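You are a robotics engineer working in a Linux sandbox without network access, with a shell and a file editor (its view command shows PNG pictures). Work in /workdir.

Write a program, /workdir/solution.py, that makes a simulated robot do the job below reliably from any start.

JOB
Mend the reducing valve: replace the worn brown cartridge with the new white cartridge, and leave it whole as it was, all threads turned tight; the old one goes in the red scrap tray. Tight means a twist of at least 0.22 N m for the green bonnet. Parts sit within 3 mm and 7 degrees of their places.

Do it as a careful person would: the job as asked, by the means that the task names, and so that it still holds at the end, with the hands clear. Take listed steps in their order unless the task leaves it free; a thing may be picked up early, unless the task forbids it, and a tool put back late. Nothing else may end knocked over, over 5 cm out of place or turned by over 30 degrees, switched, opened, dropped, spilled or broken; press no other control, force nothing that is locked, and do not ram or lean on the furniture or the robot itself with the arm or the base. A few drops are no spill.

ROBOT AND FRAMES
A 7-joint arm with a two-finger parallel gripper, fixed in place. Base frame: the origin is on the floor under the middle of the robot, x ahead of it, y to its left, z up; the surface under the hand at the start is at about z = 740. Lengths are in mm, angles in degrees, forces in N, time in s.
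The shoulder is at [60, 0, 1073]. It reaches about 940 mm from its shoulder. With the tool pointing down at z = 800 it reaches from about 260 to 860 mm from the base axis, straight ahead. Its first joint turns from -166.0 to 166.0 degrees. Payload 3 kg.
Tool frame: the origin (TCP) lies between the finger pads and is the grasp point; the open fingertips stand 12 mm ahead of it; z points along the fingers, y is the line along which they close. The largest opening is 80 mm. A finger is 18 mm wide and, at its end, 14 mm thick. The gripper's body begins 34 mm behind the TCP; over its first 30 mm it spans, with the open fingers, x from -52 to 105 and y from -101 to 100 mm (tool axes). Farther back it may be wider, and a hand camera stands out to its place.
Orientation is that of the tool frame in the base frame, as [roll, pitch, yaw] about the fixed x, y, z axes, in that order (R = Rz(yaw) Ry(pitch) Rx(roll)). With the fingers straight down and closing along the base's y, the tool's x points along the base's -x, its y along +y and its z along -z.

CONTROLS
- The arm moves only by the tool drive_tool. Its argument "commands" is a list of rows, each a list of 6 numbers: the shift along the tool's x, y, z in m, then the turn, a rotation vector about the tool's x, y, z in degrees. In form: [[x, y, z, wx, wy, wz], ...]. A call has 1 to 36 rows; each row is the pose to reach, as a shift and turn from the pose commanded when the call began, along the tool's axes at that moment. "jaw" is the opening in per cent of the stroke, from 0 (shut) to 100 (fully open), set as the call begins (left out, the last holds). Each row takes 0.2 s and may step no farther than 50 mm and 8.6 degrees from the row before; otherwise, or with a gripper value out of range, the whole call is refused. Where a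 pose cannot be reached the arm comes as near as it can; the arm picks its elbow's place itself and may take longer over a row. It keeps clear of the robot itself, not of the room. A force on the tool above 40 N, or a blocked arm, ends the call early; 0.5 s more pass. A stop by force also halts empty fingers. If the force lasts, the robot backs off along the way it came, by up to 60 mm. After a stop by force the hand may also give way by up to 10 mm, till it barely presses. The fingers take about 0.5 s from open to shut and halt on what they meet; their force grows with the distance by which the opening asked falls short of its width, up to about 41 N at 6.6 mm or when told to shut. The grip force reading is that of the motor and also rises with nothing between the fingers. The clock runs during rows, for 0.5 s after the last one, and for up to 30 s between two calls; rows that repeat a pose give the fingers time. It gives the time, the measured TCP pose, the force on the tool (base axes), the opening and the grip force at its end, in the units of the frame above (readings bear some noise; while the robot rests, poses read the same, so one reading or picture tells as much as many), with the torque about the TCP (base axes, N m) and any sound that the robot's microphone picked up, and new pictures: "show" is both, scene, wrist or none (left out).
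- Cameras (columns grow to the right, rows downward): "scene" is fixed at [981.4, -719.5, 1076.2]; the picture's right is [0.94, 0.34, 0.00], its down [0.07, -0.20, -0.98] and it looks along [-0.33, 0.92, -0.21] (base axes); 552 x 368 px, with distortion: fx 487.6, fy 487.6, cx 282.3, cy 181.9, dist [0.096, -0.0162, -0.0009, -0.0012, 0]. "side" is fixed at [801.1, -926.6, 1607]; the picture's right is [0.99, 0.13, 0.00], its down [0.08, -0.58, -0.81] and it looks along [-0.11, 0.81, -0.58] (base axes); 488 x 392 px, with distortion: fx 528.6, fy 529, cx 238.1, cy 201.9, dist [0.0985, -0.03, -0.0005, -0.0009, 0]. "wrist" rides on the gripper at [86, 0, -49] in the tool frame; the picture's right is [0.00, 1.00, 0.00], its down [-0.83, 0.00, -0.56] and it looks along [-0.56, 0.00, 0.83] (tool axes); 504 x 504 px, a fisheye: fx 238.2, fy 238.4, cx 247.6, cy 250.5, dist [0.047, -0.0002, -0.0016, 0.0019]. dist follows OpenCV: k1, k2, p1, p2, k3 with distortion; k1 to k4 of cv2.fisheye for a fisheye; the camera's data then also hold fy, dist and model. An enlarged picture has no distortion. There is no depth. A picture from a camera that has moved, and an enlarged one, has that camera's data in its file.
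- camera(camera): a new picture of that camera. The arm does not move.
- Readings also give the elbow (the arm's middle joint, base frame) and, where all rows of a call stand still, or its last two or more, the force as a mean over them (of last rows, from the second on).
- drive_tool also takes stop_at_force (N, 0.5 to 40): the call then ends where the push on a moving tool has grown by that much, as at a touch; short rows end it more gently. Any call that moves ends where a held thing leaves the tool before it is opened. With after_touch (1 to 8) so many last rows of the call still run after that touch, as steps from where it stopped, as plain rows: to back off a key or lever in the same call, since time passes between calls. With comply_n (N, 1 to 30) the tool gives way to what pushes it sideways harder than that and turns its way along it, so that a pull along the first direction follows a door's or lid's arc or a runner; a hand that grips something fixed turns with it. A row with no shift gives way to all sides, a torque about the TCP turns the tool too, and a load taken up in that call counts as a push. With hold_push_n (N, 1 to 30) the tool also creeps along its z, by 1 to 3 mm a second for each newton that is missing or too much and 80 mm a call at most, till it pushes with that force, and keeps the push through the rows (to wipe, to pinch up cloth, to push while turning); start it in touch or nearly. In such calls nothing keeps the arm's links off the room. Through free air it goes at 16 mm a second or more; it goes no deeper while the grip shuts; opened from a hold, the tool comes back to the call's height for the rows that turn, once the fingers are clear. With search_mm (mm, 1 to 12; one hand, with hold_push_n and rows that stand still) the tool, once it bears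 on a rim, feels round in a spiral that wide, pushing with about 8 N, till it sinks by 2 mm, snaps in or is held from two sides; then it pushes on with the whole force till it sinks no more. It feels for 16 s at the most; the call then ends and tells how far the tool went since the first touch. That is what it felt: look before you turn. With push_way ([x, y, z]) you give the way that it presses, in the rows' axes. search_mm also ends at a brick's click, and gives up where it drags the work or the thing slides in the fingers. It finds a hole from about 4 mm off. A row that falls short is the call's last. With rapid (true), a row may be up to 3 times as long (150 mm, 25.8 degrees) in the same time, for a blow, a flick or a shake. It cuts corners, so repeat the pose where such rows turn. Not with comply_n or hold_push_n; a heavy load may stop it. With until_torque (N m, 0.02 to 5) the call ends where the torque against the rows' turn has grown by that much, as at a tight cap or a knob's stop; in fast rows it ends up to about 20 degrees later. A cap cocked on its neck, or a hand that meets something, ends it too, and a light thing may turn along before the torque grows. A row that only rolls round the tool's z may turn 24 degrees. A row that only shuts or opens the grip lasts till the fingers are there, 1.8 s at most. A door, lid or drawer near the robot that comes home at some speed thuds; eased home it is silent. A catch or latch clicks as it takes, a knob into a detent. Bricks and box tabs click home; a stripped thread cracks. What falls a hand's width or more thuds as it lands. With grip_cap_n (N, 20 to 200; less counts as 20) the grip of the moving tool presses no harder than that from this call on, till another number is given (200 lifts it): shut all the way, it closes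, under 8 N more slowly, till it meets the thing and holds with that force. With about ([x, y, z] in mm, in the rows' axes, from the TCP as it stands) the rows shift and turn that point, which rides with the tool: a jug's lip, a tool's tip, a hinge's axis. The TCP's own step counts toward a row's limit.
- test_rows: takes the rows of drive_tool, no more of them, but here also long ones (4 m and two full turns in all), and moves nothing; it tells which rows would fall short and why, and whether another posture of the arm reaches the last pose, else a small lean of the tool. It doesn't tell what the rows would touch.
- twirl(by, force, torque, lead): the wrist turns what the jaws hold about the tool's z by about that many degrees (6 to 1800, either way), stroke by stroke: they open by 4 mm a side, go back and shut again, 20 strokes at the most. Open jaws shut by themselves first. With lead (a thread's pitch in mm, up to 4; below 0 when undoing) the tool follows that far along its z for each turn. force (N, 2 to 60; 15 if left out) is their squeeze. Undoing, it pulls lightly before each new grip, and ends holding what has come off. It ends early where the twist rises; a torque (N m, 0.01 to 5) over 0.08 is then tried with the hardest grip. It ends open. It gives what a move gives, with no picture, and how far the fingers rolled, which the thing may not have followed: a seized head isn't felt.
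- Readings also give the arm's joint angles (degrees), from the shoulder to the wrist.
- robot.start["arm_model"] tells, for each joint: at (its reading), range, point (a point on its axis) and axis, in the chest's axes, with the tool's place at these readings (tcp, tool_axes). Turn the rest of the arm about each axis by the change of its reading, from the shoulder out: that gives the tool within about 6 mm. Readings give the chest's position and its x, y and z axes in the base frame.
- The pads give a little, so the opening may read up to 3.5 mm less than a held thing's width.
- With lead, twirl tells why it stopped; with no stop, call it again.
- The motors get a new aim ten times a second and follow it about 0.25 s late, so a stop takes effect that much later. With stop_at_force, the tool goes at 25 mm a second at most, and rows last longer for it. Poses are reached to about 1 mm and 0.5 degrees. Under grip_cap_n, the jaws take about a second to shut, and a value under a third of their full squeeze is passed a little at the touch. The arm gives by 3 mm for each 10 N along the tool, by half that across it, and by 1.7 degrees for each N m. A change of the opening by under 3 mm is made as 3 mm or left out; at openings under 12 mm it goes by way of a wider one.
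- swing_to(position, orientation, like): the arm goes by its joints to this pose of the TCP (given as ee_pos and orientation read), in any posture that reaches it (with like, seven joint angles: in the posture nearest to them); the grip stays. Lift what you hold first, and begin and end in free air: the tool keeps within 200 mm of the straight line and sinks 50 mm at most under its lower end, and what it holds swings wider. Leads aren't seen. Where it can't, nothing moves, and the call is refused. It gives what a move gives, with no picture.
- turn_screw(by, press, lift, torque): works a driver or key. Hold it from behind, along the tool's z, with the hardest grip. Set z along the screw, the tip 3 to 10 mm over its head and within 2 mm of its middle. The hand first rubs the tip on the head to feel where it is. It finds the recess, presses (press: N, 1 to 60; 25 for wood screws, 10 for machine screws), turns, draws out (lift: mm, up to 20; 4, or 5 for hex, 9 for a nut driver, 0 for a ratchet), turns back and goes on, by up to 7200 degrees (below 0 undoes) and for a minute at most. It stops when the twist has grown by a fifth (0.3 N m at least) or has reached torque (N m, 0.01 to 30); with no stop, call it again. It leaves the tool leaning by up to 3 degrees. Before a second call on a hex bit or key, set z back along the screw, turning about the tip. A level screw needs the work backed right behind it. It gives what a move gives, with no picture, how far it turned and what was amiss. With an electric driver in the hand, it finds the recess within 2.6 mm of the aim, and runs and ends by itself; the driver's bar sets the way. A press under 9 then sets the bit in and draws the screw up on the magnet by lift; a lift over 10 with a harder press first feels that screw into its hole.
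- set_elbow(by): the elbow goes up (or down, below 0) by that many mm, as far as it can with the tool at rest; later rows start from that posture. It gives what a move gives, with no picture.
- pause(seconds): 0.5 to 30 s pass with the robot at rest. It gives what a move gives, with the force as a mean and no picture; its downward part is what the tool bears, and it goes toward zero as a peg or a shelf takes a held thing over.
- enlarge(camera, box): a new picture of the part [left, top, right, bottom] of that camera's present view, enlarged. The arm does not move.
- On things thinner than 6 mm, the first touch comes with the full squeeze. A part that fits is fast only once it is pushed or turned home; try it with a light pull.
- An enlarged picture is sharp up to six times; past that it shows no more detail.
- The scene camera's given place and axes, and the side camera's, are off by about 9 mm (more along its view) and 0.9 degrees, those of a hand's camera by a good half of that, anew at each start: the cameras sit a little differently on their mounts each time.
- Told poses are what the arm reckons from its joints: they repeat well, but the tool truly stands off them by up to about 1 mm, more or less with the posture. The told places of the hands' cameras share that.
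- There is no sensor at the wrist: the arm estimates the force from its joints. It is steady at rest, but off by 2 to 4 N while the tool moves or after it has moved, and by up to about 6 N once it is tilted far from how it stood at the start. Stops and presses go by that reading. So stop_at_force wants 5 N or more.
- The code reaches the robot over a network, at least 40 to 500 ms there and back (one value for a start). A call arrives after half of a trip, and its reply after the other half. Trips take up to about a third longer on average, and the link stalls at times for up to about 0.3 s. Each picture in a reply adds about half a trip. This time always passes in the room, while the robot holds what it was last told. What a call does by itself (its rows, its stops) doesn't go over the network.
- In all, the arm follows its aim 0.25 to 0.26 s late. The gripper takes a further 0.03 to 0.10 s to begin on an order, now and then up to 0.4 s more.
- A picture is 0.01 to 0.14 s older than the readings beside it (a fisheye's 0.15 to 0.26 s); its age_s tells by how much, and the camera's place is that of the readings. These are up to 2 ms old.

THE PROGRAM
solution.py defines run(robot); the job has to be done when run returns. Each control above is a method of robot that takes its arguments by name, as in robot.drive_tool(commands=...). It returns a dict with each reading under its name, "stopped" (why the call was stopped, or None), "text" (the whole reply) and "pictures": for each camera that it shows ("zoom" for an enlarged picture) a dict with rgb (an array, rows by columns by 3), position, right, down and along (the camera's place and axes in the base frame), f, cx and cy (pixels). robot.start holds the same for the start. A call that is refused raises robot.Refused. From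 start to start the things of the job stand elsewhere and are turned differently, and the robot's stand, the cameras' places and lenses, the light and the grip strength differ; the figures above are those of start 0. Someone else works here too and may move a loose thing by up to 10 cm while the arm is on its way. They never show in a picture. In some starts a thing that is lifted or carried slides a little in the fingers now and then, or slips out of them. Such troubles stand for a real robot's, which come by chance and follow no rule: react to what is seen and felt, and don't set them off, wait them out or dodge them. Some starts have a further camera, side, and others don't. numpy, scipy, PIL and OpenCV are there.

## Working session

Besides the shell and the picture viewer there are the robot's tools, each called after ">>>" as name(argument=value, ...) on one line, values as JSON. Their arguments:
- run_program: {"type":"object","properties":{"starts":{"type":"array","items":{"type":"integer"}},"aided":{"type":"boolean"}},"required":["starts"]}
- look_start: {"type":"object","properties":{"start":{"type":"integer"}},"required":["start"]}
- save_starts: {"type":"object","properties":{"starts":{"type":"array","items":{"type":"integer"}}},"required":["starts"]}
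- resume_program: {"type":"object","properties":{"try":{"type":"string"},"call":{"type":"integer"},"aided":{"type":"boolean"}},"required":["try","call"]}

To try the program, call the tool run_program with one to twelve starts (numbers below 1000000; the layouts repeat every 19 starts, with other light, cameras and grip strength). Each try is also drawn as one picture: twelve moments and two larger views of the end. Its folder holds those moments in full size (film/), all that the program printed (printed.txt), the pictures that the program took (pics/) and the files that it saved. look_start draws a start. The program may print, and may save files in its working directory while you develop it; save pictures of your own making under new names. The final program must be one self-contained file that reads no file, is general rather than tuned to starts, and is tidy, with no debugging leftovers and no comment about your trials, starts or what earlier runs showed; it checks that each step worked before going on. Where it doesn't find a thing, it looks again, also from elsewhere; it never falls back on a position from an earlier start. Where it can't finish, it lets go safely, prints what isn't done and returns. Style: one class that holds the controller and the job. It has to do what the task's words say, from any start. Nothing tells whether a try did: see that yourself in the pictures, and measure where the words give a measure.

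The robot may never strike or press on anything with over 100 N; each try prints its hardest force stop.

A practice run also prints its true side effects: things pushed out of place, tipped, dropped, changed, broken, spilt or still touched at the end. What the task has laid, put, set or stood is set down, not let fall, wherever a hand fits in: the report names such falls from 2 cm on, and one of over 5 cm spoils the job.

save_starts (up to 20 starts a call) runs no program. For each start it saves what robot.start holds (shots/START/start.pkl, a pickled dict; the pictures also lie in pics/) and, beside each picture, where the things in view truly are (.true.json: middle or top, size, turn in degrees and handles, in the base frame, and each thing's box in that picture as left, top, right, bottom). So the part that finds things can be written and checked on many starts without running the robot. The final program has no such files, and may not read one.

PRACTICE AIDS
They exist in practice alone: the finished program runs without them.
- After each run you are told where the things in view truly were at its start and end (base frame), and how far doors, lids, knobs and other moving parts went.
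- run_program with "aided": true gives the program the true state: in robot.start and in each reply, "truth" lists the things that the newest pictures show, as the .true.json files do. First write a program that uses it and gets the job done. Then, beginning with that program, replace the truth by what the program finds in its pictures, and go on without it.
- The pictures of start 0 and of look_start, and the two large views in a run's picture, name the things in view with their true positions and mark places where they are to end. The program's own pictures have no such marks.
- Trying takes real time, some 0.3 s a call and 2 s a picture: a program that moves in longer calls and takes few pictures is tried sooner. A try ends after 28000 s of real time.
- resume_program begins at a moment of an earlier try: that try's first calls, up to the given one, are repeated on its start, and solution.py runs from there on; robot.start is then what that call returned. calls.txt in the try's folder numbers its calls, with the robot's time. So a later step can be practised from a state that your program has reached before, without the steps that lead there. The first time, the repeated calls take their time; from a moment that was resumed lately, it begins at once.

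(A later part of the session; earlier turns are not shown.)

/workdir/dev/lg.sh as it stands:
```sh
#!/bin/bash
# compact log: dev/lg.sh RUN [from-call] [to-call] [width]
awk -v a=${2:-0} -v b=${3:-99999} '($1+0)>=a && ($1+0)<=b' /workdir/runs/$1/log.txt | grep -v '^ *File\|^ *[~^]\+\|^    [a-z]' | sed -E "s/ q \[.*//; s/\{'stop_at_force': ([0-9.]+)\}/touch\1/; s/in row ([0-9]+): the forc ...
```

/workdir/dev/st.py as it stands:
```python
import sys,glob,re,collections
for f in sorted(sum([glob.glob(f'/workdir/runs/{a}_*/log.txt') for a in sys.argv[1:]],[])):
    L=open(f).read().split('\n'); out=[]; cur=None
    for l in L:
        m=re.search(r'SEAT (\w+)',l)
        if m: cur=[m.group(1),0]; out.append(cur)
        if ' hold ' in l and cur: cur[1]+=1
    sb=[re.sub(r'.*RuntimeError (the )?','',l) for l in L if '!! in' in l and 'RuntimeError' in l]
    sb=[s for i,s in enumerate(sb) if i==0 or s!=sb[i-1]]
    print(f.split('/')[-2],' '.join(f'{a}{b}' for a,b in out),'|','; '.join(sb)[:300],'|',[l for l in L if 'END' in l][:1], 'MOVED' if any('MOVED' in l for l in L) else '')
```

>>> run_program(starts=[29,30,31,32,33,34,35,36], aided=true)

```text
start 29: the program ran to its end; ended at 712 s after 355 calls; force stops 0; side effects: none; picture: runs/028_start29/film.png
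truly, at the start (base frame, mm): reducing valve body middle [669.0, 294.0, 788.0], turned -36.0 degrees; white cartridge middle [785.0, 55.0, 775.0], turned 0.0 degrees; yellow scale ring middle [669.0, 294.0, 898.0], turned -36.0 degrees; green bonnet middle [669.0, 294.0, 864.0], turned -36.0 degrees; red setting knob middle [669.0, 294.0, 913.0], turned -36.0 degrees; red scrap tray top [443.0, 499.0, 753.0], turned -45.0 degrees; red scrap tray middle [443.0, 499.0, 764.0], turned -45.0 degrees; grey kitting board middle [702.0, 377.0, 744.0], turned -45.0 degrees
truly, at the end (base frame, mm): reducing valve body middle [669.0, 294.0, 788.0], turned -36.0 degrees; white cartridge middle [670.0, 294.0, 829.0], turned 53.0 degrees; yellow scale ring middle [669.0, 293.0, 898.0], turned -36.0 degrees; green bonnet middle [669.0, 294.0, 864.0], turned -97.0 degrees; red setting knob middle [669.0, 294.0, 913.0], turned -36.0 degrees; worn brown cartridge middle [442.0, 502.0, 779.0], turned -9.0 degrees; red scrap tray top [443.0, 500.0, 753.0], turned -45.0 degrees; grey kitting board middle [702.0, 377.0, 744.0], turned -45.0 degrees; leaflet middle [671.0, 630.0, 882.0], turned -45.0 degrees; red scrap tray middle [443.0, 500.0, 764.0], turned -45.0 degrees
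Done: the new cartridge is in, the valve is whole and tight, and the worn one is in the tray.

start 30: the program ran to its end; ended at 739 s after 355 calls; force stops 0; side effects: none; picture: runs/028_start30/film.png
truly, at the start (base frame, mm): reducing valve body middle [712.0, 182.0, 788.0], turned -54.0 degrees; white cartridge middle [788.0, 286.0, 775.0], turned -149.0 degrees; yellow scale ring middle [712.0, 182.0, 898.0], turned -54.0 degrees; green bonnet middle [712.0, 182.0, 864.0], turned -54.0 degrees; red setting knob middle [712.0, 182.0, 913.0], turned -54.0 degrees; red scrap tray top [561.0, 439.0, 753.0], turned -47.0 degrees
truly, at the end (base frame, mm): reducing valve body middle [712.0, 182.0, 788.0], turned -54.0 degrees; white cartridge middle [713.0, 182.0, 829.0], turned -156.0 degrees; yellow scale ring middle [712.0, 183.0, 898.0], turned -54.0 degrees; green bonnet middle [712.0, 182.0, 864.0], turned -124.0 degrees; red setting knob middle [712.0, 182.0, 913.0], turned -54.0 degrees; worn brown cartridge middle [561.0, 443.0, 779.0], turned -28.0 degrees; red scrap tray top [561.0, 439.0, 753.0], turned -47.0 degrees; grey kitting board middle [815.0, 307.0, 744.0], turned -47.0 degrees; red scrap tray middle [561.0, 439.0, 764.0], turned -47.0 degrees; leaflet middle [793.0, 562.0, 882.0], turned -47.0 degrees
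Done: the new cartridge is in, the valve is whole and tight, and the worn one is in the tray.

start 31: the program ran to its end; ended at 753 s after 354 calls; force stops 0; side effects: none; picture: runs/028_start31/film.png
truly, at the start (base frame, mm): reducing valve body middle [702.0, 194.0, 788.0], turned -75.0 degrees; white cartridge middle [803.0, -10.0, 775.0], turned 9.0 degrees; yellow scale ring middle [702.0, 194.0, 898.0], turned -75.0 degrees; green bonnet middle [702.0, 194.0, 864.0], turned -75.0 degrees; red setting knob middle [702.0, 194.0, 913.0], turned -75.0 degrees; red scrap tray top [474.0, 404.0, 753.0], turned -44.0 degrees
truly, at the end (base frame, mm): reducing valve body middle [702.0, 194.0, 788.0], turned -75.0 degrees; white cartridge middle [703.0, 194.0, 829.0], turned 24.0 degrees; yellow scale ring middle [703.0, 194.0, 898.0], turned -179.0 degrees; green bonnet middle [702.0, 194.0, 864.0], turned -139.0 degrees; red setting knob middle [702.0, 194.0, 913.0], turned -74.0 degrees; worn brown cartridge middle [473.0, 406.0, 779.0], turned -47.0 degrees; red scrap tray top [474.0, 404.0, 753.0], turned -44.0 degrees; grey kitting board middle [734.0, 284.0, 744.0], turned -44.0 degrees; leaflet middle [701.0, 537.0, 882.0], turned -44.0 degrees; red scrap tray middle [474.0, 404.0, 764.0], turned -44.0 degrees
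Done: the new cartridge is in, the valve is whole and tight, and the worn one is in the tray.

start 32: the program ran to its end; ended at 820 s after 395 calls; force stops 2, the hardest at 40 N; side effects: none; picture: runs/028_start32/film.png
truly, at the start (base frame, mm): reducing valve body middle [709.0, 205.0, 788.0], turned -53.0 degrees; white cartridge middle [854.0, 110.0, 775.0], turned 24.0 degrees; yellow scale ring middle [709.0, 205.0, 898.0], turned -53.0 degrees; green bonnet middle [709.0, 205.0, 864.0], turned -53.0 degrees; red setting knob middle [709.0, 205.0, 913.0], turned -53.0 degrees; red scrap tray top [491.0, 414.0, 753.0], turned -47.0 degrees; red scrap tray middle [491.0, 414.0, 764.0], turned -47.0 degrees; leaflet middle [725.0, 535.0, 882.0], turned -47.0 degrees
truly, at the end (base frame, mm): reducing valve body middle [709.0, 204.0, 788.0], turned -53.0 degrees; white cartridge middle [710.0, 205.0, 829.0], turned 34.0 degrees; yellow scale ring middle [709.0, 204.0, 898.0], turned -53.0 degrees; green bonnet middle [709.0, 204.0, 864.0], turned -90.0 degrees; red setting knob middle [709.0, 204.0, 913.0], turned -52.0 degrees; worn brown cartridge middle [490.0, 414.0, 779.0], turned -26.0 degrees; red scrap tray top [491.0, 414.0, 753.0], turned -47.0 degrees; grey kitting board middle [745.0, 281.0, 744.0], turned -47.0 degrees; leaflet middle [725.0, 535.0, 882.0], turned -47.0 degrees; red scrap tray middle [491.0, 414.0, 764.0], turned -47.0 degrees
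Setback: the bonnet is not at its place.
Done: the new cartridge is in, the valve is whole and tight, and the worn one is in the tray.

start 33: the program ran to its end; ended at 778 s after 358 calls; force stops 0; side effects: none; picture: runs/028_start33/film.png
truly, at the start (base frame, mm): reducing valve body middle [629.0, 142.0, 788.0], turned -41.0 degrees; white cartridge middle [836.0, 93.0, 775.0], turned -22.0 degrees; yellow scale ring middle [629.0, 142.0, 898.0], turned -41.0 degrees; green bonnet middle [629.0, 142.0, 864.0], turned -41.0 degrees; red setting knob middle [629.0, 142.0, 913.0], turned -41.0 degrees; red scrap tray top [470.0, 362.0, 753.0], turned -47.0 degrees
truly, at the end (base frame, mm): reducing valve body middle [629.0, 142.0, 788.0], turned -41.0 degrees; white cartridge middle [630.0, 142.0, 829.0], turned -15.0 degrees; yellow scale ring middle [629.0, 141.0, 898.0], turned -42.0 degrees; green bonnet middle [629.0, 142.0, 864.0], turned -110.0 degrees; red setting knob middle [629.0, 142.0, 913.0], turned -42.0 degrees; worn brown cartridge middle [470.0, 363.0, 779.0], turned -14.0 degrees; red scrap tray top [470.0, 362.0, 753.0], turned -47.0 degrees; grey kitting board middle [724.0, 232.0, 744.0], turned -47.0 degrees; red scrap tray middle [470.0, 362.0, 764.0], turned -47.0 degrees; leaflet middle [702.0, 486.0, 882.0], turned -47.0 degrees
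Done: the new cartridge is in, the valve is whole and tight, and the worn one is in the tray.

start 34: the program ran to its end; ended at 769 s after 383 calls; force stops 0; side effects: none; picture: runs/028_start34/film.png
truly, at the start (base frame, mm): reducing valve body middle [633.0, 269.0, 788.0], turned -77.0 degrees; white cartridge middle [717.0, 26.0, 775.0], turned 51.0 degrees; yellow scale ring middle [633.0, 269.0, 898.0], turned -77.0 degrees; green bonnet middle [633.0, 269.0, 864.0], turned -77.0 degrees; red setting knob middle [633.0, 269.0, 913.0], turned -77.0 degrees; red scrap tray top [456.0, 418.0, 753.0], turned -44.0 degrees; red scrap tray middle [456.0, 418.0, 764.0], turned -44.0 degrees
truly, at the end (base frame, mm): reducing valve body middle [633.0, 269.0, 788.0], turned -77.0 degrees; white cartridge middle [634.0, 269.0, 829.0], turned 74.0 degrees; yellow scale ring middle [633.0, 268.0, 898.0], turned -77.0 degrees; green bonnet middle [633.0, 269.0, 864.0], turned -153.0 degrees; red setting knob middle [633.0, 269.0, 913.0], turned 139.0 degrees; worn brown cartridge middle [455.0, 420.0, 779.0], turned -56.0 degrees; red scrap tray top [456.0, 418.0, 753.0], turned -44.0 degrees; grey kitting board middle [717.0, 299.0, 744.0], turned -44.0 degrees; leaflet middle [683.0, 552.0, 882.0], turned -44.0 degrees; red scrap tray middle [456.0, 418.0, 764.0], turned -44.0 degrees
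Setback: the slip ring is not at its place.
Setback: the spring slipped.
Done: the new cartridge is in, the valve is whole and tight, and the worn one is in the tray.

start 35: the program ran to its end; ended at 836 s after 390 calls; force stops 0; side effects: none; picture: runs/028_start35/film.png
truly, at the start (base frame, mm): reducing valve body middle [667.0, 210.0, 788.0], turned -77.0 degrees; white cartridge middle [858.0, -72.0, 775.0], turned 75.0 degrees; yellow scale ring middle [667.0, 210.0, 898.0], turned -77.0 degrees; green bonnet middle [667.0, 210.0, 864.0], turned -77.0 degrees; red setting knob middle [667.0, 210.0, 913.0], turned -77.0 degrees; red scrap tray top [536.0, 390.0, 753.0], turned -48.0 degrees; red scrap tray middle [536.0, 390.0, 764.0], turned -48.0 degrees
truly, at the end (base frame, mm): reducing valve body middle [667.0, 210.0, 788.0], turned -77.0 degrees; white cartridge middle [668.0, 210.0, 829.0], turned 102.0 degrees; yellow scale ring middle [667.0, 209.0, 898.0], turned 149.0 degrees; green bonnet middle [667.0, 210.0, 864.0], turned -148.0 degrees; red setting knob middle [667.0, 210.0, 913.0], turned -78.0 degrees; worn brown cartridge middle [537.0, 394.0, 779.0], turned -51.0 degrees; red scrap tray top [536.0, 390.0, 753.0], turned -48.0 degrees; grey kitting board middle [787.0, 254.0, 744.0], turned -48.0 degrees; red scrap tray middle [536.0, 390.0, 764.0], turned -48.0 degrees; leaflet middle [771.0, 509.0, 882.0], turned -48.0 degrees
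Setback: the worn cartridge slipped.
Setback: the new cartridge is not home.
Done: the new cartridge is in, the valve is whole and tight, and the worn one is in the tray.

start 36: the program ran to its end; ended at 754 s after 372 calls; force stops 0; side effects: none; picture: runs/028_start36/film.png
truly, at the start (base frame, mm): reducing valve body middle [682.0, 154.0, 788.0], turned -36.0 degrees; white cartridge middle [830.0, 205.0, 775.0], turned 154.0 degrees; yellow scale ring middle [682.0, 154.0, 898.0], turned -36.0 degrees; green bonnet middle [682.0, 154.0, 864.0], turned -36.0 degrees; red setting knob middle [682.0, 154.0, 913.0], turned -36.0 degrees; red scrap tray top [532.0, 389.0, 753.0], turned -41.0 degrees; red scrap tray middle [532.0, 389.0, 764.0], turned -41.0 degrees
truly, at the end (base frame, mm): reducing valve body middle [682.0, 154.0, 788.0], turned -36.0 degrees; white cartridge middle [683.0, 153.0, 829.0], turned 124.0 degrees; yellow scale ring middle [682.0, 154.0, 898.0], turned -36.0 degrees; green bonnet middle [682.0, 154.0, 864.0], turned -110.0 degrees; red setting knob middle [682.0, 154.0, 913.0], turned -36.0 degrees; worn brown cartridge middle [534.0, 391.0, 779.0], turned -11.0 degrees; red scrap tray top [532.0, 389.0, 753.0], turned -41.0 degrees; grey kitting board middle [798.0, 281.0, 744.0], turned -41.0 degrees; red scrap tray middle [532.0, 389.0, 764.0], turned -41.0 degrees; leaflet middle [753.0, 533.0, 882.0], turned -41.0 degrees
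Done: the new cartridge is in, the valve is whole and tight, and the worn one is in the tray.
```

```bash
cd /workdir && python3 dev/st.py 028 && grep -n "drive.*force on the tool was\|blocked\|out of reach\|thud" runs/028_start*/log.txt | cut -c1-260 | head -30
```

```text
028_start29 new1 slip1 spring2 cup1 bonnet1 scale1 knob1 |  | ['355  712 END real 800 cpu 20'] 
028_start30 new1 slip1 spring1 cup1 bonnet1 scale1 knob1 |  | ['355  739 END real 817 cpu 24'] 
028_start31 new1 slip1 spring2 cup1 bonnet1 scale1 knob1 |  | ['354  753 END real 835 cpu 19'] 
028_start32 new1 slip1 spring1 cup1 bonnet1 scale1 knob1 | bonnet is not at its place | ['395  820 END real 908 cpu 33'] 
028_start33 new1 slip1 spring2 cup1 bonnet1 scale1 knob1 |  | ['358  778 END real 870 cpu 29'] 
028_start34 new1 slip1 spring0 spring1 cup1 bonnet1 scale1 knob1 | slip ring is not at its place; spring slipped | ['383  769 END real 855 cpu 35'] 
028_start35 new1 slip1 spring2 cup1 bonnet1 scale1 knob1 | worn cartridge slipped; new cartridge is not home | ['390  836 END real 883 cpu 21'] 
028_start36 new3 slip1 spring1 cup1 bonnet1 scale1 knob1 |  | ['372  754 END real 878 cpu 35'] 
```

```bash
cd /workdir && cat runs/028_start32/printed.txt; grep -n "40\b" runs/028_start32/log.txt | grep drive | cut -c1-260 | head; ls runs/028_start32 | head -20; head -5 runs/028_start32/calls.txt
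```

```text
Setback: the bonnet is not at its place.
Done: the new cartridge is in, the valve is whole and tight, and the worn one is in the tray.
193:312  646    drive {'jaw': 0.0} 1 [708.9, 204.9, 892.4] [179.9, -0.2, -12.2] F [0.6, 0.7, -0.1] M [-0.03, 0.29, 0.02] gap 43.2 33.3 in row 1: the force on the tool passed its limit at 40 N (the readi []
212:336  705    drive {'jaw': 0.0} 1 [709.1, 204.6, 884.9] [179.6, -0.1, -12.7] F [-0.4, 1.1, -0.2] M [-0.07, 0.22, -0.11] gap 43.2 33.8 in row 1: the force on the tool passed its limit at 40 N (the readi []
calls.txt
e024_new.pkl
e191_new.pkl
e214_slip.pkl
e235_spring.pkl
e256_cup.pkl
e264_bonnet.pkl
e277_bonnet.pkl
e283_cup.pkl
e305_bonnet.pkl
e350_bonnet.pkl
e371_scale.pkl
e391_knob.pkl
f024_pose_new.jpg
f026_body.jpg
f038_knob.jpg
f040_body.jpg
f053_scale.jpg
f055_body.jpg
f098_bonnet.jpg
1 2.0 s drive_tool
2 5.1 s drive_tool
3 5.2 s camera
4 8.2 s drive_tool
5 8.3 s camera
```

```bash
cd /workdir && dev/lg.sh 028_start32 255 360 210
```

```text
256 525 pose cup at [708.7 206.9 875.1] -> [708.5 207.2 865.6] slope 0 head -94 score 0.77 true [709. 207. 865.] tilt 0 ERR [-0.5 0.2 0.6] cpu 0.3
256 525 MEASURE_VALVE
256 525 locate body 3 [708.7 206. 749. ] shift [-0.1 -0.2 -0. ] score 0.53 true [709. 205. 749.] tilt 0 ERR [-0.3 1. -0. ]
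256 525 SECURE cup
256 525 PICK bonnet
258 530 locate bonnet 1 [529. 231.4 749. ] shift [4.8 5.8 0. ] score 0.08 true [556. 291. 749.] tilt 7 ERR [-27. -59.6 0. ]
258 530 !! in pick RuntimeError the bonnet is not at its place
258 530 FIND bonnet
258 530 EXAMINE bonnet [524.2 225.6 798. ]
264 540 pose bonnet at [524.2 225.6 798. ] -> [556.7 284.5 817.5] slope 85 head -130 score 0.09 true [559. 297. 749.] tilt 0 ERR [-33.7 -49.9 39.5] cpu 9.8
264 540 SURVEY
271 565 sightings bonnet [550. 292.5 789.9] [630. 265. 789.9] [742.5 120. 789.9] true [559. 297. 749.] tilt 0
271 565 EXAMINE bonnet [550. 292.5 789.9]
277 578 pose bonnet at [550. 292.5 789.9] -> [558.3 297.5 749.6] slope 0 head -44 score 0.62 true [559. 297. 749.] tilt 0 ERR [-0.7 0.5 0.5] cpu 0.5
277 578 FIND cup
277 578 EXAMINE cup [708.7 206. 875.1]
283 589 pose cup at [708.7 206. 875.1] -> [708.3 207.1 865.4] slope 0 head 8 score 0.80 true [709. 207. 865.] tilt 0 ERR [-0.7 0.1 0.3] cpu 0.3
283 589 MEASURE_VALVE
283 589 locate body 3 [708.6 205.9 748.7] shift [-0.1 -0.1 -0.3] score 0.53 true [709. 205. 749.] tilt 0 ERR [-0.4 0.9 -0.3]
283 589 SECURE cup
283 589 PICK bonnet
285 594 locate bonnet 1 [558.8 297.9 749. ] shift [0.5 0.4 0. ] score 0.61 true [559. 297. 749.] tilt 0 ERR [-0.2 0.9 0. ]
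285 594 take bonnet [558.8 297.9 817. ] rating 11.7 room 12.0 yaw 46 lean 0 w 43.0 open 63 sq 1 pr 1
290 602 grip bonnet True 43.6 34.2 F [0.6, 0.7, 0.4] off [ 0.4 0. -0.5]
290 602 holds [ 0.3 0. 67.5] [ 0. 0. -1.] lean 0 True
291 604 SEAT bonnet
293 608 locate body 1 [708.4 205.7 749. ] shift [-0.1 -0.2 0. ] score 0.40 true [709. 205. 749.] tilt 0 ERR [-0.6 0.7 0. ]
294 608 hold bonnet [ 0.3 0. 67.5] -> [ 0.3 0. 66.9] score 0.44 gap 43.6 true [709. 206. 901.] tilt 1 ERR [-0.3 1.2 0.7]
299 622 FIND bonnet
299 622 EXAMINE bonnet [708.6 205.9 872. ]
305 632 pose bonnet at [708.6 205.9 872. ] -> [708.4 205.3 824. ] slope 0 head -11 score 0.61 true [709. 205. 823.] tilt 0 ERR [-0.5 0.3 1. ] cpu 0.6
305 632 SECURE bonnet
305 632 take bonnet [708.6 205.9 892. ] rating 10.6 room 10.6 yaw 63 lean 0 w 43.0 open 62 sq 1 pr 1
309 642 grip bonnet True 43.2 34.3 F [4.9, -0.8, -0.7] off [ 0.8 -0.5 0.2]
309 642 holds [-0.1 0. 68.2] [ 0. 0. -1.] lean 0 True
312 646 drive {'jaw': 0.0} 1 [708.9, 204.9, 892.4] [179.9, -0.2, -12.2] F [0.6, 0.7, -0.1] M [-0.03, 0.29, 0.02] gap 43.2 33.3 in row 1: the force on the tool passed its limit at 40 N (the readi 
312 646 grip bonnet True 43.2 33.3 F [0.6, 0.7, -0.1] off [0. 0. 0.]
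313 649 drive {'until_torque': 0.45999999999999996} 12 [709.4, 204.9, 891.1] [179.9, -0.1, 137.5] F [-0.5, -0.6, 0.3] M [0.27, 0.16, -0.28] gap 43.2 33.9 
313 649 stroke -210 True F [-0.5, -0.6, 0.3] M [0.27, 0.16, -0.28] off [ 0.5 0. -0.1]
316 655 grip bonnet True 43.4 33.5 F [0.5, -1.7, 0.2] off [ 0.5 -0.7 -0.5]
317 658 drive {'until_torque': 0.45999999999999996} 12 [708.9, 205.0, 889.3] [179.6, -0.1, 137.3] F [-0.6, -0.7, 0.0] M [0.2, -0.01, -0.03] gap 43.2 33.7 
317 658 stroke -210 True F [-0.6, -0.7, 0.0] M [0.2, -0.01, -0.03] off [ 0. -0.4 -0.8]
320 665 grip bonnet True 43.6 34.1 F [0.8, -2.1, 0.1] off [-0. -0.5 0.1]
321 668 drive {'until_torque': 0.45999999999999996} 12 [709.4, 204.7, 888.9] [179.7, 0.0, 137.1] F [-1.5, -1.6, 0.6] M [0.01, 0.13, -0.05] gap 43.6 33.8 
321 668 stroke -210 True F [-1.5, -1.6, 0.6] M [0.01, 0.13, -0.05] off [ 0.4 -0.4 -0. ]
324 675 grip bonnet True 43.2 33.9 F [0.5, 1.3, -0.2] off [ 0.4 -0.1 -0.1]
325 679 drive {'until_torque': 0.45999999999999996} 12 [709.1, 205.0, 887.3] [179.9, -0.1, 137.3] F [0.3, 0.5, -0.3] M [0.32, 0.2, -0.23] gap 43.2 33.8 
325 679 stroke -210 True F [0.3, 0.5, -0.3] M [0.32, 0.2, -0.23] off [-0. 0.1 -0.4]
328 685 grip bonnet True 43.6 34.4 F [0.9, 1.5, 0.7] off [-0. -0.2 -0.5]
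329 690 drive {'until_torque': 0.45999999999999996} 12 [709.4, 204.8, 885.6] [179.7, 0.0, 137.5] F [-1.2, 0.8, -0.9] M [0.22, -0.04, -0.18] gap 43.6 34.3 
329 690 stroke -210 True F [-1.2, 0.8, -0.9] M [0.22, -0.04, -0.18] off [ 0.2 -0.1 -1. ]
332 696 grip bonnet True 43.6 34.3 F [0.2, 1.4, 0.1] off [-0.2 -0.2 -0.8]
333 700 drive {'until_torque': 0.45999999999999996} 12 [709.2, 204.7, 884.5] [179.9, 0.1, 137.5] F [0.7, 1.1, 0.3] M [0.01, 0.31, -0.25] gap 43.6 34.4 
333 700 stroke -210 True F [0.7, 1.1, 0.3] M [0.01, 0.31, -0.25] off [-0.1 -0.1 -0.9]
336 705 drive {'jaw': 0.0} 1 [709.1, 204.6, 884.9] [179.6, -0.1, -12.7] F [-0.4, 1.1, -0.2] M [-0.07, 0.22, -0.11] gap 43.2 33.8 in row 1: the force on the tool passed its limit at 40 N (the readi 
336 705 grip bonnet True 43.2 33.8 F [-0.4, 1.1, -0.2] off [0. 0. 0.]
337 707 drive {'until_torque': 0.45999999999999996} 7 [709.3, 204.7, 884.2] [179.6, 0.0, -112.8] F [1.8, 1.9, -0.7] M [-0.02, 0.38, -0.15] gap 43.2 34.5 
337 707 stroke -100 True F [1.8, 1.9, -0.7] M [-0.02, 0.38, -0.15] off [ 0.2 0.1 -0.1]
338 714 drive {'until_torque': 0.3} 36 [709.5, 204.2, 883.8] [179.6, -0.1, 178.3] F [0.8, 0.9, -0.2] M [0.14, 0.25, -0.41] gap 43.2 34.1 in row 25: the torque grew by the amount asked; the commanded pose 
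338 714 stroke -110 False F [0.8, 0.9, -0.2] M [0.14, 0.25, -0.41] off [0. 0. 0.]
339 716 stroke -2 True F [0.7, 0.0, -0.4] M [0.34, 0.23, 0.15] off [0. 0.1 0. ]
340 717 stroke -2 True F [0.7, -0.7, 0.1] M [0.33, 0.23, 0.15] off [0. 0.1 0. ]
341 718 stroke -2 True F [0.2, 0.4, 0.1] M [0.17, 0.19, 0.14] off [0. 0.1 0. ]
342 719 stroke -2 True F [0.6, -0.8, 0.1] M [0.35, 0.25, 0.16] off [0. 0.1 0. ]
343 720 stroke -2 True F [0.6, 0.2, 0.0] M [0.31, 0.2, 0.22] off [0. 0.1 0. ]
344 721 EXAMINE bonnet [708.6 205.9 864. ]
350 729 pose bonnet at [708.6 205.9 864. ] -> [708.3 205.1 816.3] slope 0 head 2 score 0.65 true [709. 204. 815.] tilt 0 ERR [-0.6 1.1 1.3] cpu 0.5
350 729 PICK scale
352 735 locate scale 1 [636.5 88.8 749. ] shift [0.2 1.3 0. ] score 0.83 true [637. 88. 749.] tilt 0 ERR [-0.5 0.8 -0. ]
352 735 take scale [636.5 88.8 762.5] rating 11.8 room 12.0 yaw 69 lean 0 w 46.0 open 66 sq 1 pr 1
357 743 grip scale True 45.8 34.2 F [1.4, 1.7, 0.7] off [ 0.4 -0.1 0.1]
357 743 holds [ 0. 0. 13.6] [ 0. 0. -1.] lean 0 True
358 745 SEAT scale
360 749 locate body 1 [708.6 205.3 749. ] shift [-0.6 0.5 0. ] score 0.52 true [709. 204. 749.] tilt 0 ERR [-0.4 1.3 0. ]
```

```bash
cd /workdir && dev/lg.sh 028_start35 140 260 210
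```

```text
140 316 locate slip 1 [811.8 37.8 749.1] shift [-0.7 0.3 0. ] score 0.79 true [812. 37. 749.] tilt 0 ERR [-0.2 0.8 0.1]
140 316 PULL_OFF worn
142 320 locate body 1 [666.7 210.8 749.1] shift [-0.4 0.6 0. ] score 0.69 true [667. 210. 749.] tilt 0 ERR [-0.3 0.8 0.1]
142 320 PICK worn
142 320 take worn [667.1 210.1 851.1] rating 12.0 room 12.0 yaw 64 lean 0 w 13.0 open 33 sq 1 pr 1
146 327 grip worn True 12.9 28.1 F [0.8, -0.8, -0.3] off [ 0.2 -0.1 0.5]
146 327 holds [-0. 0. 48.5] [ 0. 0. -1.] lean 0 True
148 333 SCRAP
150 337 SET_DOWN [535. 392.5 753.1] 84.6 0.0
151 341 drive {} 14 [535.9, 393.1, 846.9] [-179.8, 0.2, -95.4] F [-0.5, -0.1, -0.7] M [-0.08, -0.1, 0.13] gap 0.0 21.3 in row 14: the held thing left the tool; the commanded pose is now 
151 341 LET_GO
153 343 !! in set_down RuntimeError the worn cartridge slipped
153 343 !! in scrap RuntimeError the worn cartridge slipped
153 343 FIND worn
153 343 EXAMINE worn [535.9 393.1 775.1]
159 354 pose worn at [535.9 393.1 775.1] -> [536.4 394.5 753.5] slope 0 head 87 score 0.72 true [537. 394. 753.] tilt 0 ERR [-0.6 0.5 0.4] cpu 0.4
159 354 PICK new
161 361 locate new 1 [857.3 -71.5 749.1] shift [-0.2 -0.2 -0. ] score 0.71 true [858. -72. 749.] tilt 0 ERR [-0.7 0.5 0.1]
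161 361 take new [857.3 -71.5 797.1] rating 8.8 room 12.0 yaw 40 lean 15 w 13.0 open 33 sq 1 pr 1
165 371 grip new True 12.9 27.7 F [-0.5, -0.6, -0.3] off [ 0.2 -0.2 -0.2]
165 371 holds [12.4 0. 46.2] [-0.3 -0. -1. ] lean 15 False
166 374 PARK
166 374 SET_DOWN [825. -50. 749.1] 41.3 15.0
168 379 drive touch7.0 15 [825.6, -49.7, 796.7] [-180.0, 15.1, -138.6] F [0.2, 0.1, 0.5] M [0.0, 0.07, 0.11] gap 12.9 27.7 r13 
172 384 locate new 1 [824.6 -49.2 749.1] shift [-0.4 0.8 0. ] score 0.75 true [825. -50. 749.] tilt 0 ERR [-0.4 0.8 0.1]
172 384 PICK new
174 387 locate new 1 [824.7 -48.9 749.1] shift [0. 0.3 0. ] score 0.73 true [825. -50. 749.] tilt 0 ERR [-0.3 1.1 0.1]
174 387 take new [824.7 -48.9 797.1] rating 12.0 room 12.0 yaw 41 lean 0 w 13.0 open 33 sq 1 pr 1
179 396 grip new True 12.9 28.1 F [-1.4, -1.7, -0.4] off [-0.4 0.5 -0.6]
179 396 holds [ 0.1 -0. 47.4] [ 0. 0. -1.] lean 0 True
180 398 SEAT new
182 402 locate body 1 [666.5 210.5 749.1] shift [-0.6 0.4 0. ] score 0.52 true [667. 210. 749.] tilt 0 ERR [-0.5 0.5 0.1]
183 402 hold new [ 0.1 -0. 47.4] -> [ 0.1 -0. 47.5] score 0.44 gap 12.9 true [667. 210. 842.] tilt 1 ERR [0.6 0.8 0.3]
187 413 FIND new
187 413 EXAMINE new [667.1 210.1 829.1]
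193 424 pose new at [667.1 210.1 829.1] -> [666.8 209.8 804.7] slope 3 head 60 score 0.57 true [668. 210. 802.] tilt 4 ERR [-0.5 1.1 2. ] cpu 0.5
193 424 SECURE new
193 424 PRESS new
195 434 drive touch28 22 [667.3, 210.0, 868.8] [179.8, 0.1, -115.7] F [-2.9, -0.6, 3.5] M [0.0, -0.07, 0.05] gap 0.0 21.4 r18 
197 440 drive touch35 21 [668.0, 209.4, 868.4] [180.0, 0.2, -115.6] F [-3.3, -1.0, 2.6] M [0.11, -0.02, 0.01] gap 0.0 21.2 r21 
198 441 !! in secure RuntimeError the new cartridge is not home
198 441 FIND new
198 441 EXAMINE new [667.1 210.1 829.1]
204 452 pose new at [667.1 210.1 829.1] -> [666.6 210.4 804.1] slope 2 head 30 score 0.61 true [668. 210. 803.] tilt 2 ERR [-0.7 0.9 0.6] cpu 0.5
204 452 SECURE new
204 452 PRESS new
206 461 drive touch28 21 [668.0, 209.7, 868.2] [179.8, 0.1, -115.6] F [-1.5, -2.0, 2.2] M [0.03, -0.03, 0.02] gap 0.0 20.7 r18 
207 462 PICK slip
209 467 locate slip 1 [811.8 37.7 749.1] shift [ 0. -0.1 0. ] score 0.80 true [812. 37. 749.] tilt 0 ERR [-0.2 0.7 0.1]
209 467 take slip [811.8 37.7 762.6] rating 11.8 room 12.0 yaw 63 lean 0 w 43.7 open 64 sq 1 pr 1
214 475 grip slip True 43.7 27.7 F [-0.5, 0.4, -1.1] off [ 0.7 0.2 -0.6]
214 475 holds [ 0.4 0. 12.9] [ 0. 0. -1.] lean 0 True
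215 478 SEAT slip
217 482 locate body 1 [667. 210.7 749.1] shift [-0.1 0.6 0. ] score 0.42 true [667. 210. 749.] tilt 0 ERR [0. 0.7 0.1]
218 482 hold slip [ 0.4 0. 12.9] -> [ 0.4 0. 12.9] score 0.40 gap 43.7 true [668. 210. 870.] tilt 0 ERR [0.2 0.7 0.7]
221 491 drive touch7 25 [667.5, 210.6, 844.1] [180.0, 0.1, -116.0] F [-0.7, -0.2, -0.3] M [0.1, -0.08, 0.08] gap 43.7 28.5 r23 
222 492 FIND slip
222 492 EXAMINE slip [667.1 210.1 835.1]
228 502 pose slip at [667.1 210.1 835.1] -> [666.8 210.7 830.9] slope 2 head 27 score 0.64 true [667. 210. 830.] tilt 2 ERR [-0.1 0.7 0.3] cpu 0.3
228 502 MEASURE_VALVE
228 502 locate body 3 [667.3 210.7 750.2] shift [0.2 0.6 1.1] score 0.44 true [667. 210. 749.] tilt 0 ERR [0.3 0.7 1.2]
228 502 SECURE slip
228 502 PICK spring
230 509 locate spring 1 [563.7 164.9 749.1] shift [1.5 1.3 0. ] score 0.51 true [562. 163. 749.] tilt 0 ERR [1.7 1.9 0.1]
230 509 take spring [563.7 164.9 778.1] rating 11.7 room 12.0 yaw 33 lean 0 w 23.4 open 43 sq 1 pr 1
234 516 grip spring True 24.6 28.2 F [-0.7, -1.0, -1.1] off [ 0.3 -0. -0.1]
234 516 holds [ 0.3 0. 28.9] [ 0. 0. -1.] lean 0 True
235 518 SEAT spring
237 522 locate body 1 [667. 211.1 749.1] shift [-0.2 0.4 0. ] score 0.45 true [667. 210. 749.] tilt 0 ERR [0. 1.1 0.1]
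238 522 hold spring [ 0.3 0. 28.9] -> [ 0.3 0. 29.9] score 0.37 gap 24.6 true [666. 209. 871.] tilt 1 ERR [ 1.8 2.7 -0.9]
241 527 drive touch7 21 [668.1, 211.2, 884.0] [-179.9, -0.1, -115.6] F [-1.1, -0.3, -0.1] M [0.02, -0.02, 0.07] gap 24.6 28.2 r8h 
243 530 hold spring [ 0.3 0. 29.9] -> [ 0.3 0. 30.1] score 0.40 gap 24.6 true [667. 209. 872.] tilt 0 ERR [ 1.1 2.4 -1.3]
246 538 drive touch7 21 [668.6, 212.6, 864.5] [180.0, 0.1, -115.9] F [-0.8, -0.4, -1.5] M [0.04, -0.13, 0.1] gap 24.6 28.4 r21 
247 539 FIND spring
247 539 EXAMINE spring [667.3 210.7 852.8]
253 550 pose spring at [667.3 210.7 852.8] -> [666.8 211.1 834.5] slope 1 head 15 score 0.64 true [668. 210. 835.] tilt 2 ERR [-0.8 1.2 -0.8] cpu 0.3
253 550 MEASURE_VALVE
253 550 locate body 3 [666.8 210.8 749.4] shift [-0.4 0.1 0.3] score 0.59 true [667. 210. 749.] tilt 0 ERR [-0.2 0.8 0.4]
253 550 SECURE spring
253 550 PICK cup
255 556 locate cup 1 [724.3 38. 749.1] shift [ 0.1 -0.1 0. ] score 0.83 true [725. 37. 749.] tilt 0 ERR [-0.7 1. 0.1]
255 556 take cup [724.3 38. 762.6] rating 11.6 room 12.0 yaw 93 lean 0 w 31.8 open 52 sq 1 pr 1
260 564 grip cup True 32.0 27.7 F [-0.4, -1.0, -1.0] off [ 1. -0. 0.3]
260 564 holds [-0.1 0. 13.8] [ 0. 0. -1.] lean 0 True
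```

```bash
cd /workdir && for d in runs/02[68]_start*; do echo -n "$d "; grep -h "calibrated" $d/log.txt | sed 's/.*floor//' | tr '\n' ' '; grep -h "stop_at_force': \(25\|28\|35\)" $d/log.txt | sed -E "s/.*force': ([0-9]+)\} [0-9]+ \[[^,]*, [^,]*, ([0-9.]+)\].*gap [0-9. ]+(in row [0-9]+)?.*\[(.*)\]$/\1:\2 \4/" | tr '\n' ' '; echo; done; grep -h heard runs/028_start29/log.txt | cut -c1-250
```

```text
runs/026_start0  749.5 25:851.3  28:867.5  25:924.5  25:922.8  28:935.5 'heard: snap' 
runs/026_start2  749.2 25:850.6  28:867.3  25:916.2 'heard: snap' 28:935.2  
runs/026_start4  749.1 25:851.6  28:868.7  35:867.4  
runs/026_start5  749.2 28:867.2  25:922.3  25:921.7  28:935.3 'heard: snap' 
runs/026_start6  749.4 25:850.3  28:867.3  25:917.0 'heard: snap' 28:935.3  
runs/026_start8  749.2 25:851.0  28:867.4  25:916.2 'heard: snap' 28:935.4  
runs/028_start29  749.6 25:851.4  28:868.6  25:916.5 'heard: snap' 28:935.7  
runs/028_start30  748.6 28:867.3  25:915.9 'heard: snap' 
runs/028_start31  748.6 28:867.0  25:915.7 'heard: snap' 28:934.9  
runs/028_start32  749.0 28:867.1  25:916.6 'heard: snap' 28:935.4  
runs/028_start33  748.4 25:850.3  28:866.6  25:915.9 'heard: snap' 28:934.6  
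runs/028_start34  748.6 28:866.6  25:915.2 'heard: snap' 28:934.5  
runs/028_start35  749.1 28:868.8  35:868.4  28:868.2  25:916.5 'heard: snap' 28:935.3  
runs/028_start36  748.6 25:870.8  25:871.2  28:866.8  25:916.5 'heard: snap' 28:934.5  
 31   66    drive {} 15 [669.6, 294.9, 938.7] [-180.0, -0.1, -109.2] F [-0.1, -0.6, -0.5] M [0.12, 0.31, 0.02] gap 32.7 32.6  ['heard: pop']
344  688    drive {'stop_at_force': 25} 19 [670.5, 295.3, 916.5] [-179.9, 0.0, -109.5] F [-7.7, -5.5, 22.6] M [0.18, 0.3, 0.1] gap 32.9 33.2  ['heard: snap']
```

```bash
cd /workdir && dev/lg.sh 028_start34 205 290 200 | grep -v "locate body\|MEASURE"; echo; dev/lg.sh 028_start36 160 205 200
```

```text
206 429 grip slip True 42.9 29.9 F [1.2, -0.6, 0.1] off [-0. -0.2 -0. ]
206 429 holds [-0. 0. 13.5] [ 0. 0. -1.] lean 0 True
207 431 SEAT slip
210 435 hold slip [-0. 0. 13.5] -> [-0. 0. 16.] score 0.36 gap 42.6 true [632. 268. 868.] tilt 0 ERR [ 1.8 0.5 -0.7]
213 444 drive touch7 25 [632.7, 268.4, 845.8] [-179.9, 0.1, -109.8] F [0.7, -1.5, -0.2] M [0.17, -0.14, 0.09] gap 42.6 29.3 r25 
214 444 FIND slip
214 444 EXAMINE slip [632.4 268.3 834.6]
220 454 pose slip at [632.4 268.3 834.6] -> [632.7 268.5 830.3] slope 1 head -167 score 0.58 true [633. 268. 830.] tilt 0 ERR [-0.3 0.5 0. ] cpu 0.3
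220 454 SECURE slip
220 454 PICK spring
222 460 locate spring 1 [650.3 88.8 748.6] shift [ 0.1 0.1 -0. ] score 0.48 true [651. 88. 749.] tilt 0 ERR [-0.7 0.8 -0.4]
222 460 take spring [650.3 88.8 777.6] rating 12.0 room 12.0 yaw 54 lean 0 w 23.4 open 43 sq 1 pr 1
227 468 grip spring True 22.9 29.9 F [1.4, -1.1, 1.0] off [-0.1 0.5 -0.2]
227 468 holds [ 0.4 -0. 28.8] [ 0. 0. -1.] lean 0 True
228 470 SEAT spring
229 471 drive {} 16 [650.2, 89.5, 888.6] [180.0, 0.0, -126.5] F [1.5, -1.3, -1.1] M [0.14, 0.03, -0.1] gap 0.0 23.1 in row 6: the held thing left the tool; the commanded pose is now t 
229 471 LET_GO
231 473 !! in seat RuntimeError the spring slipped
231 473 FIND spring
231 473 EXAMINE spring [650.2 89.5 766.2]
237 484 pose spring at [650.2 89.5 766.2] -> [649.5 88.3 748.4] slope 0 head 41 score 0.50 true [650. 88. 749.] tilt 0 ERR [-0.4 0.4 -0.7] cpu 2.6
237 484 PICK spring
239 490 locate spring 1 [649.4 88.4 748.6] shift [-0.1 0.1 -0. ] score 0.50 true [650. 88. 749.] tilt 0 ERR [-0.6 0.4 -0.4]
239 490 take spring [649.4 88.4 777.6] rating 12.0 room 12.0 yaw 54 lean 0 w 23.4 open 43 sq 1 pr 1
243 496 grip spring True 22.9 30.2 F [1.6, -2.7, -1.4] off [-0. -0.3 -0.3]
243 496 holds [-0.3 0. 28.7] [ 0. 0. -1.] lean 0 True
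244 498 SEAT spring
247 502 hold spring [-0.3 0. 28.7] -> [-0.3 0. 28.7] score 0.38 gap 22.9 true [633. 268. 871.] tilt 0 ERR [ 1.1 1.1 -0.8]
250 509 drive touch7 21 [633.3, 268.1, 863.1] [179.7, 0.0, -110.0] F [-0.5, -0.3, 0.3] M [0.13, 0.01, 0.03] gap 22.9 29.5 r20 
251 510 FIND spring
251 510 EXAMINE spring [632.9 269. 852.2]
257 519 pose spring at [632.9 269. 852.2] -> [632.8 268.3 834.1] slope 1 head -37 score 0.61 true [633. 268. 835.] tilt 0 ERR [-0. 0.2 -1. ] cpu 0.2
257 519 SECURE spring
257 519 PICK cup
259 525 locate cup 1 [774.8 164.1 748.6] shift [-0.9 -0.2 -0. ] score 0.78 true [775. 164. 749.] tilt 0 ERR [-0.2 0.1 -0.4]
259 525 take cup [774.8 164.1 762.1] rating 12.0 room 12.0 yaw 58 lean 0 w 31.8 open 52 sq 1 pr 1
263 531 grip cup True 31.9 30.5 F [0.2, -1.6, -0.1] off [ 0.1 0.3 -0.3]
263 531 holds [ 0.3 -0. 13.2] [ 0. 0. -1.] lean 0 True
264 533 SEAT cup
267 537 hold cup [ 0.3 -0. 13.2] -> [ 0.3 0. 12.5] score 0.36 gap 31.9 true [633. 269. 886.] tilt 0 ERR [ 1.3 -0.1 -0.1]
270 543 drive touch7 12 [634.4, 267.8, 877.4] [179.9, -0.3, -109.7] F [1.8, -2.2, 1.2] M [0.1, 0.27, 0.0] gap 31.9 29.8 r12 
271 544 FIND cup
271 544 EXAMINE cup [633.2 268.1 874.7]
277 553 pose cup at [633.2 268.1 874.7] -> [634. 268. 865.3] slope 0 head -41 score 0.69 true [634. 268. 865.] tilt 0 ERR [ 0.1 -0.1 0.1] cpu 0.4
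277 553 SECURE cup
277 553 PICK bonnet
279 559 locate bonnet 1 [526. 201.9 748.6] shift [-0.2 -0.4 0. ] score 0.61 true [526. 201. 749.] tilt 0 ERR [-0. 0.9 -0.4]
279 559 take bonnet [526. 201.9 816.6] rating 12.0 room 12.0 yaw 68 lean 0 w 43.0 open 63 sq 1 pr 1
284 566 grip bonnet True 42.6 29.8 F [1.6, -1.3, -1.8] off [ 0.5 -0.2 -0.1]
284 566 holds [-0. 0. 67.9] [ 0. 0. -1.] lean 0 True
285 568 SEAT bonnet
288 572 hold bonnet [-0. 0. 67.9] -> [-0. 0. 67.9] score 0.23 gap 42.6 true [633. 269. 901.] tilt 0 ERR [ 1.2 -0.3 -0.2]

162 341 grip new True 12.8 42.1 F [-2.5, -1.4, 1.9] off [0.4 0.4 0.2]
162 341 holds [12.8 0. 46.5] [-0.3 -0. -1. ] lean 15 False
163 343 PARK
163 343 SET_DOWN [387.5 362.5 748.6] 92.9 15.0
165 352 drive touch7.0 15 [387.9, 362.4, 796.8] [-179.9, 15.0, -87.0] F [-0.4, -0.5, 1.3] M [-0.18, -0.14, 0.15] gap 12.8 42.2 r13 
169 356 locate new 1 [387.7 362.6 748.6] shift [0.2 0.1 0. ] score 0.76 true [388. 363. 749.] tilt 0 ERR [-0.3 -0.4 -0.4]
169 356 PICK new
171 359 locate new 1 [387.4 362.4 748.6] shift [-0.3 -0.2 0. ] score 0.77 true [388. 363. 749.] tilt 0 ERR [-0.6 -0.6 -0.4]
171 359 take new [387.4 362.4 796.6] rating 12.0 room 12.0 yaw 93 lean 0 w 13.0 open 33 sq 1 pr 1
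176 366 grip new True 12.8 42.2 F [-0.6, -1.7, 1.4] off [ 0.1 -0.7 0.1]
176 366 holds [-0.7 0. 48.1] [ 0. 0. -1.] lean 0 True
177 368 SEAT new
179 373 locate body 1 [680.8 153.3 748.6] shift [-0.6 -0.6 0. ] score 0.50 true [682. 154. 749.] tilt 0 ERR [-1.2 -0.7 -0.4]
180 373 hold new [-0.7 0. 48.1] -> [-0.7 0. 47.4] score 0.48 gap 12.8 true [683. 154. 842.] tilt 0 ERR [-1.3 0.6 0.7]
183 379 drive touch25 29 [681.8, 153.1, 870.8] [-180.0, 0.2, -121.4] F [-3.1, 0.0, 2.3] M [-0.32, -0.22, 0.38] gap 12.8 41.3 r15 
185 381 hold new [-0.7 0. 47.4] -> [-0.7 0. 47.3] score 0.55 gap 12.8 true [682. 153. 842.] tilt 0 ERR [-0.7 0.8 0.5]
187 386 drive touch25 29 [681.8, 153.8, 871.2] [-180.0, 0.2, -121.4] F [-4.2, -1.9, 1.3] M [0.11, -0.24, 0.21] gap 12.8 41.9 r15 
189 388 hold new [-0.7 0. 47.3] -> [-0.7 0. 47.3] score 0.58 gap 12.8 true [683. 155. 842.] tilt 0 ERR [-0.8 -0.3 0.2]
193 399 FIND new
193 399 EXAMINE new [681.4 153.9 828.6]
199 409 pose new at [681.4 153.9 828.6] -> [681.6 153.4 802.7] slope 0 head -69 score 0.52 true [683. 153. 803.] tilt 0 ERR [-1.3 0.2 -0.4] cpu 7.3
199 409 SECURE new
199 409 PRESS new
201 425 drive touch28 20 [681.2, 153.9, 866.8] [-180.0, -0.2, -121.0] F [-1.8, 0.1, 4.3] M [-0.19, 0.06, 0.0] gap 0.0 29.9 r17 
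202 426 PICK slip
204 430 locate slip 1 [462. 286.4 748.6] shift [-0.3 -0.3 0. ] score 0.74 true [463. 287. 749.] tilt 0 ERR [-1. -0.6 -0.4]
204 430 take slip [462. 286.4 762.1] rating 12.0 room 12.0 yaw 80 lean 0 w 43.8 open 64 sq 1 pr 1
```

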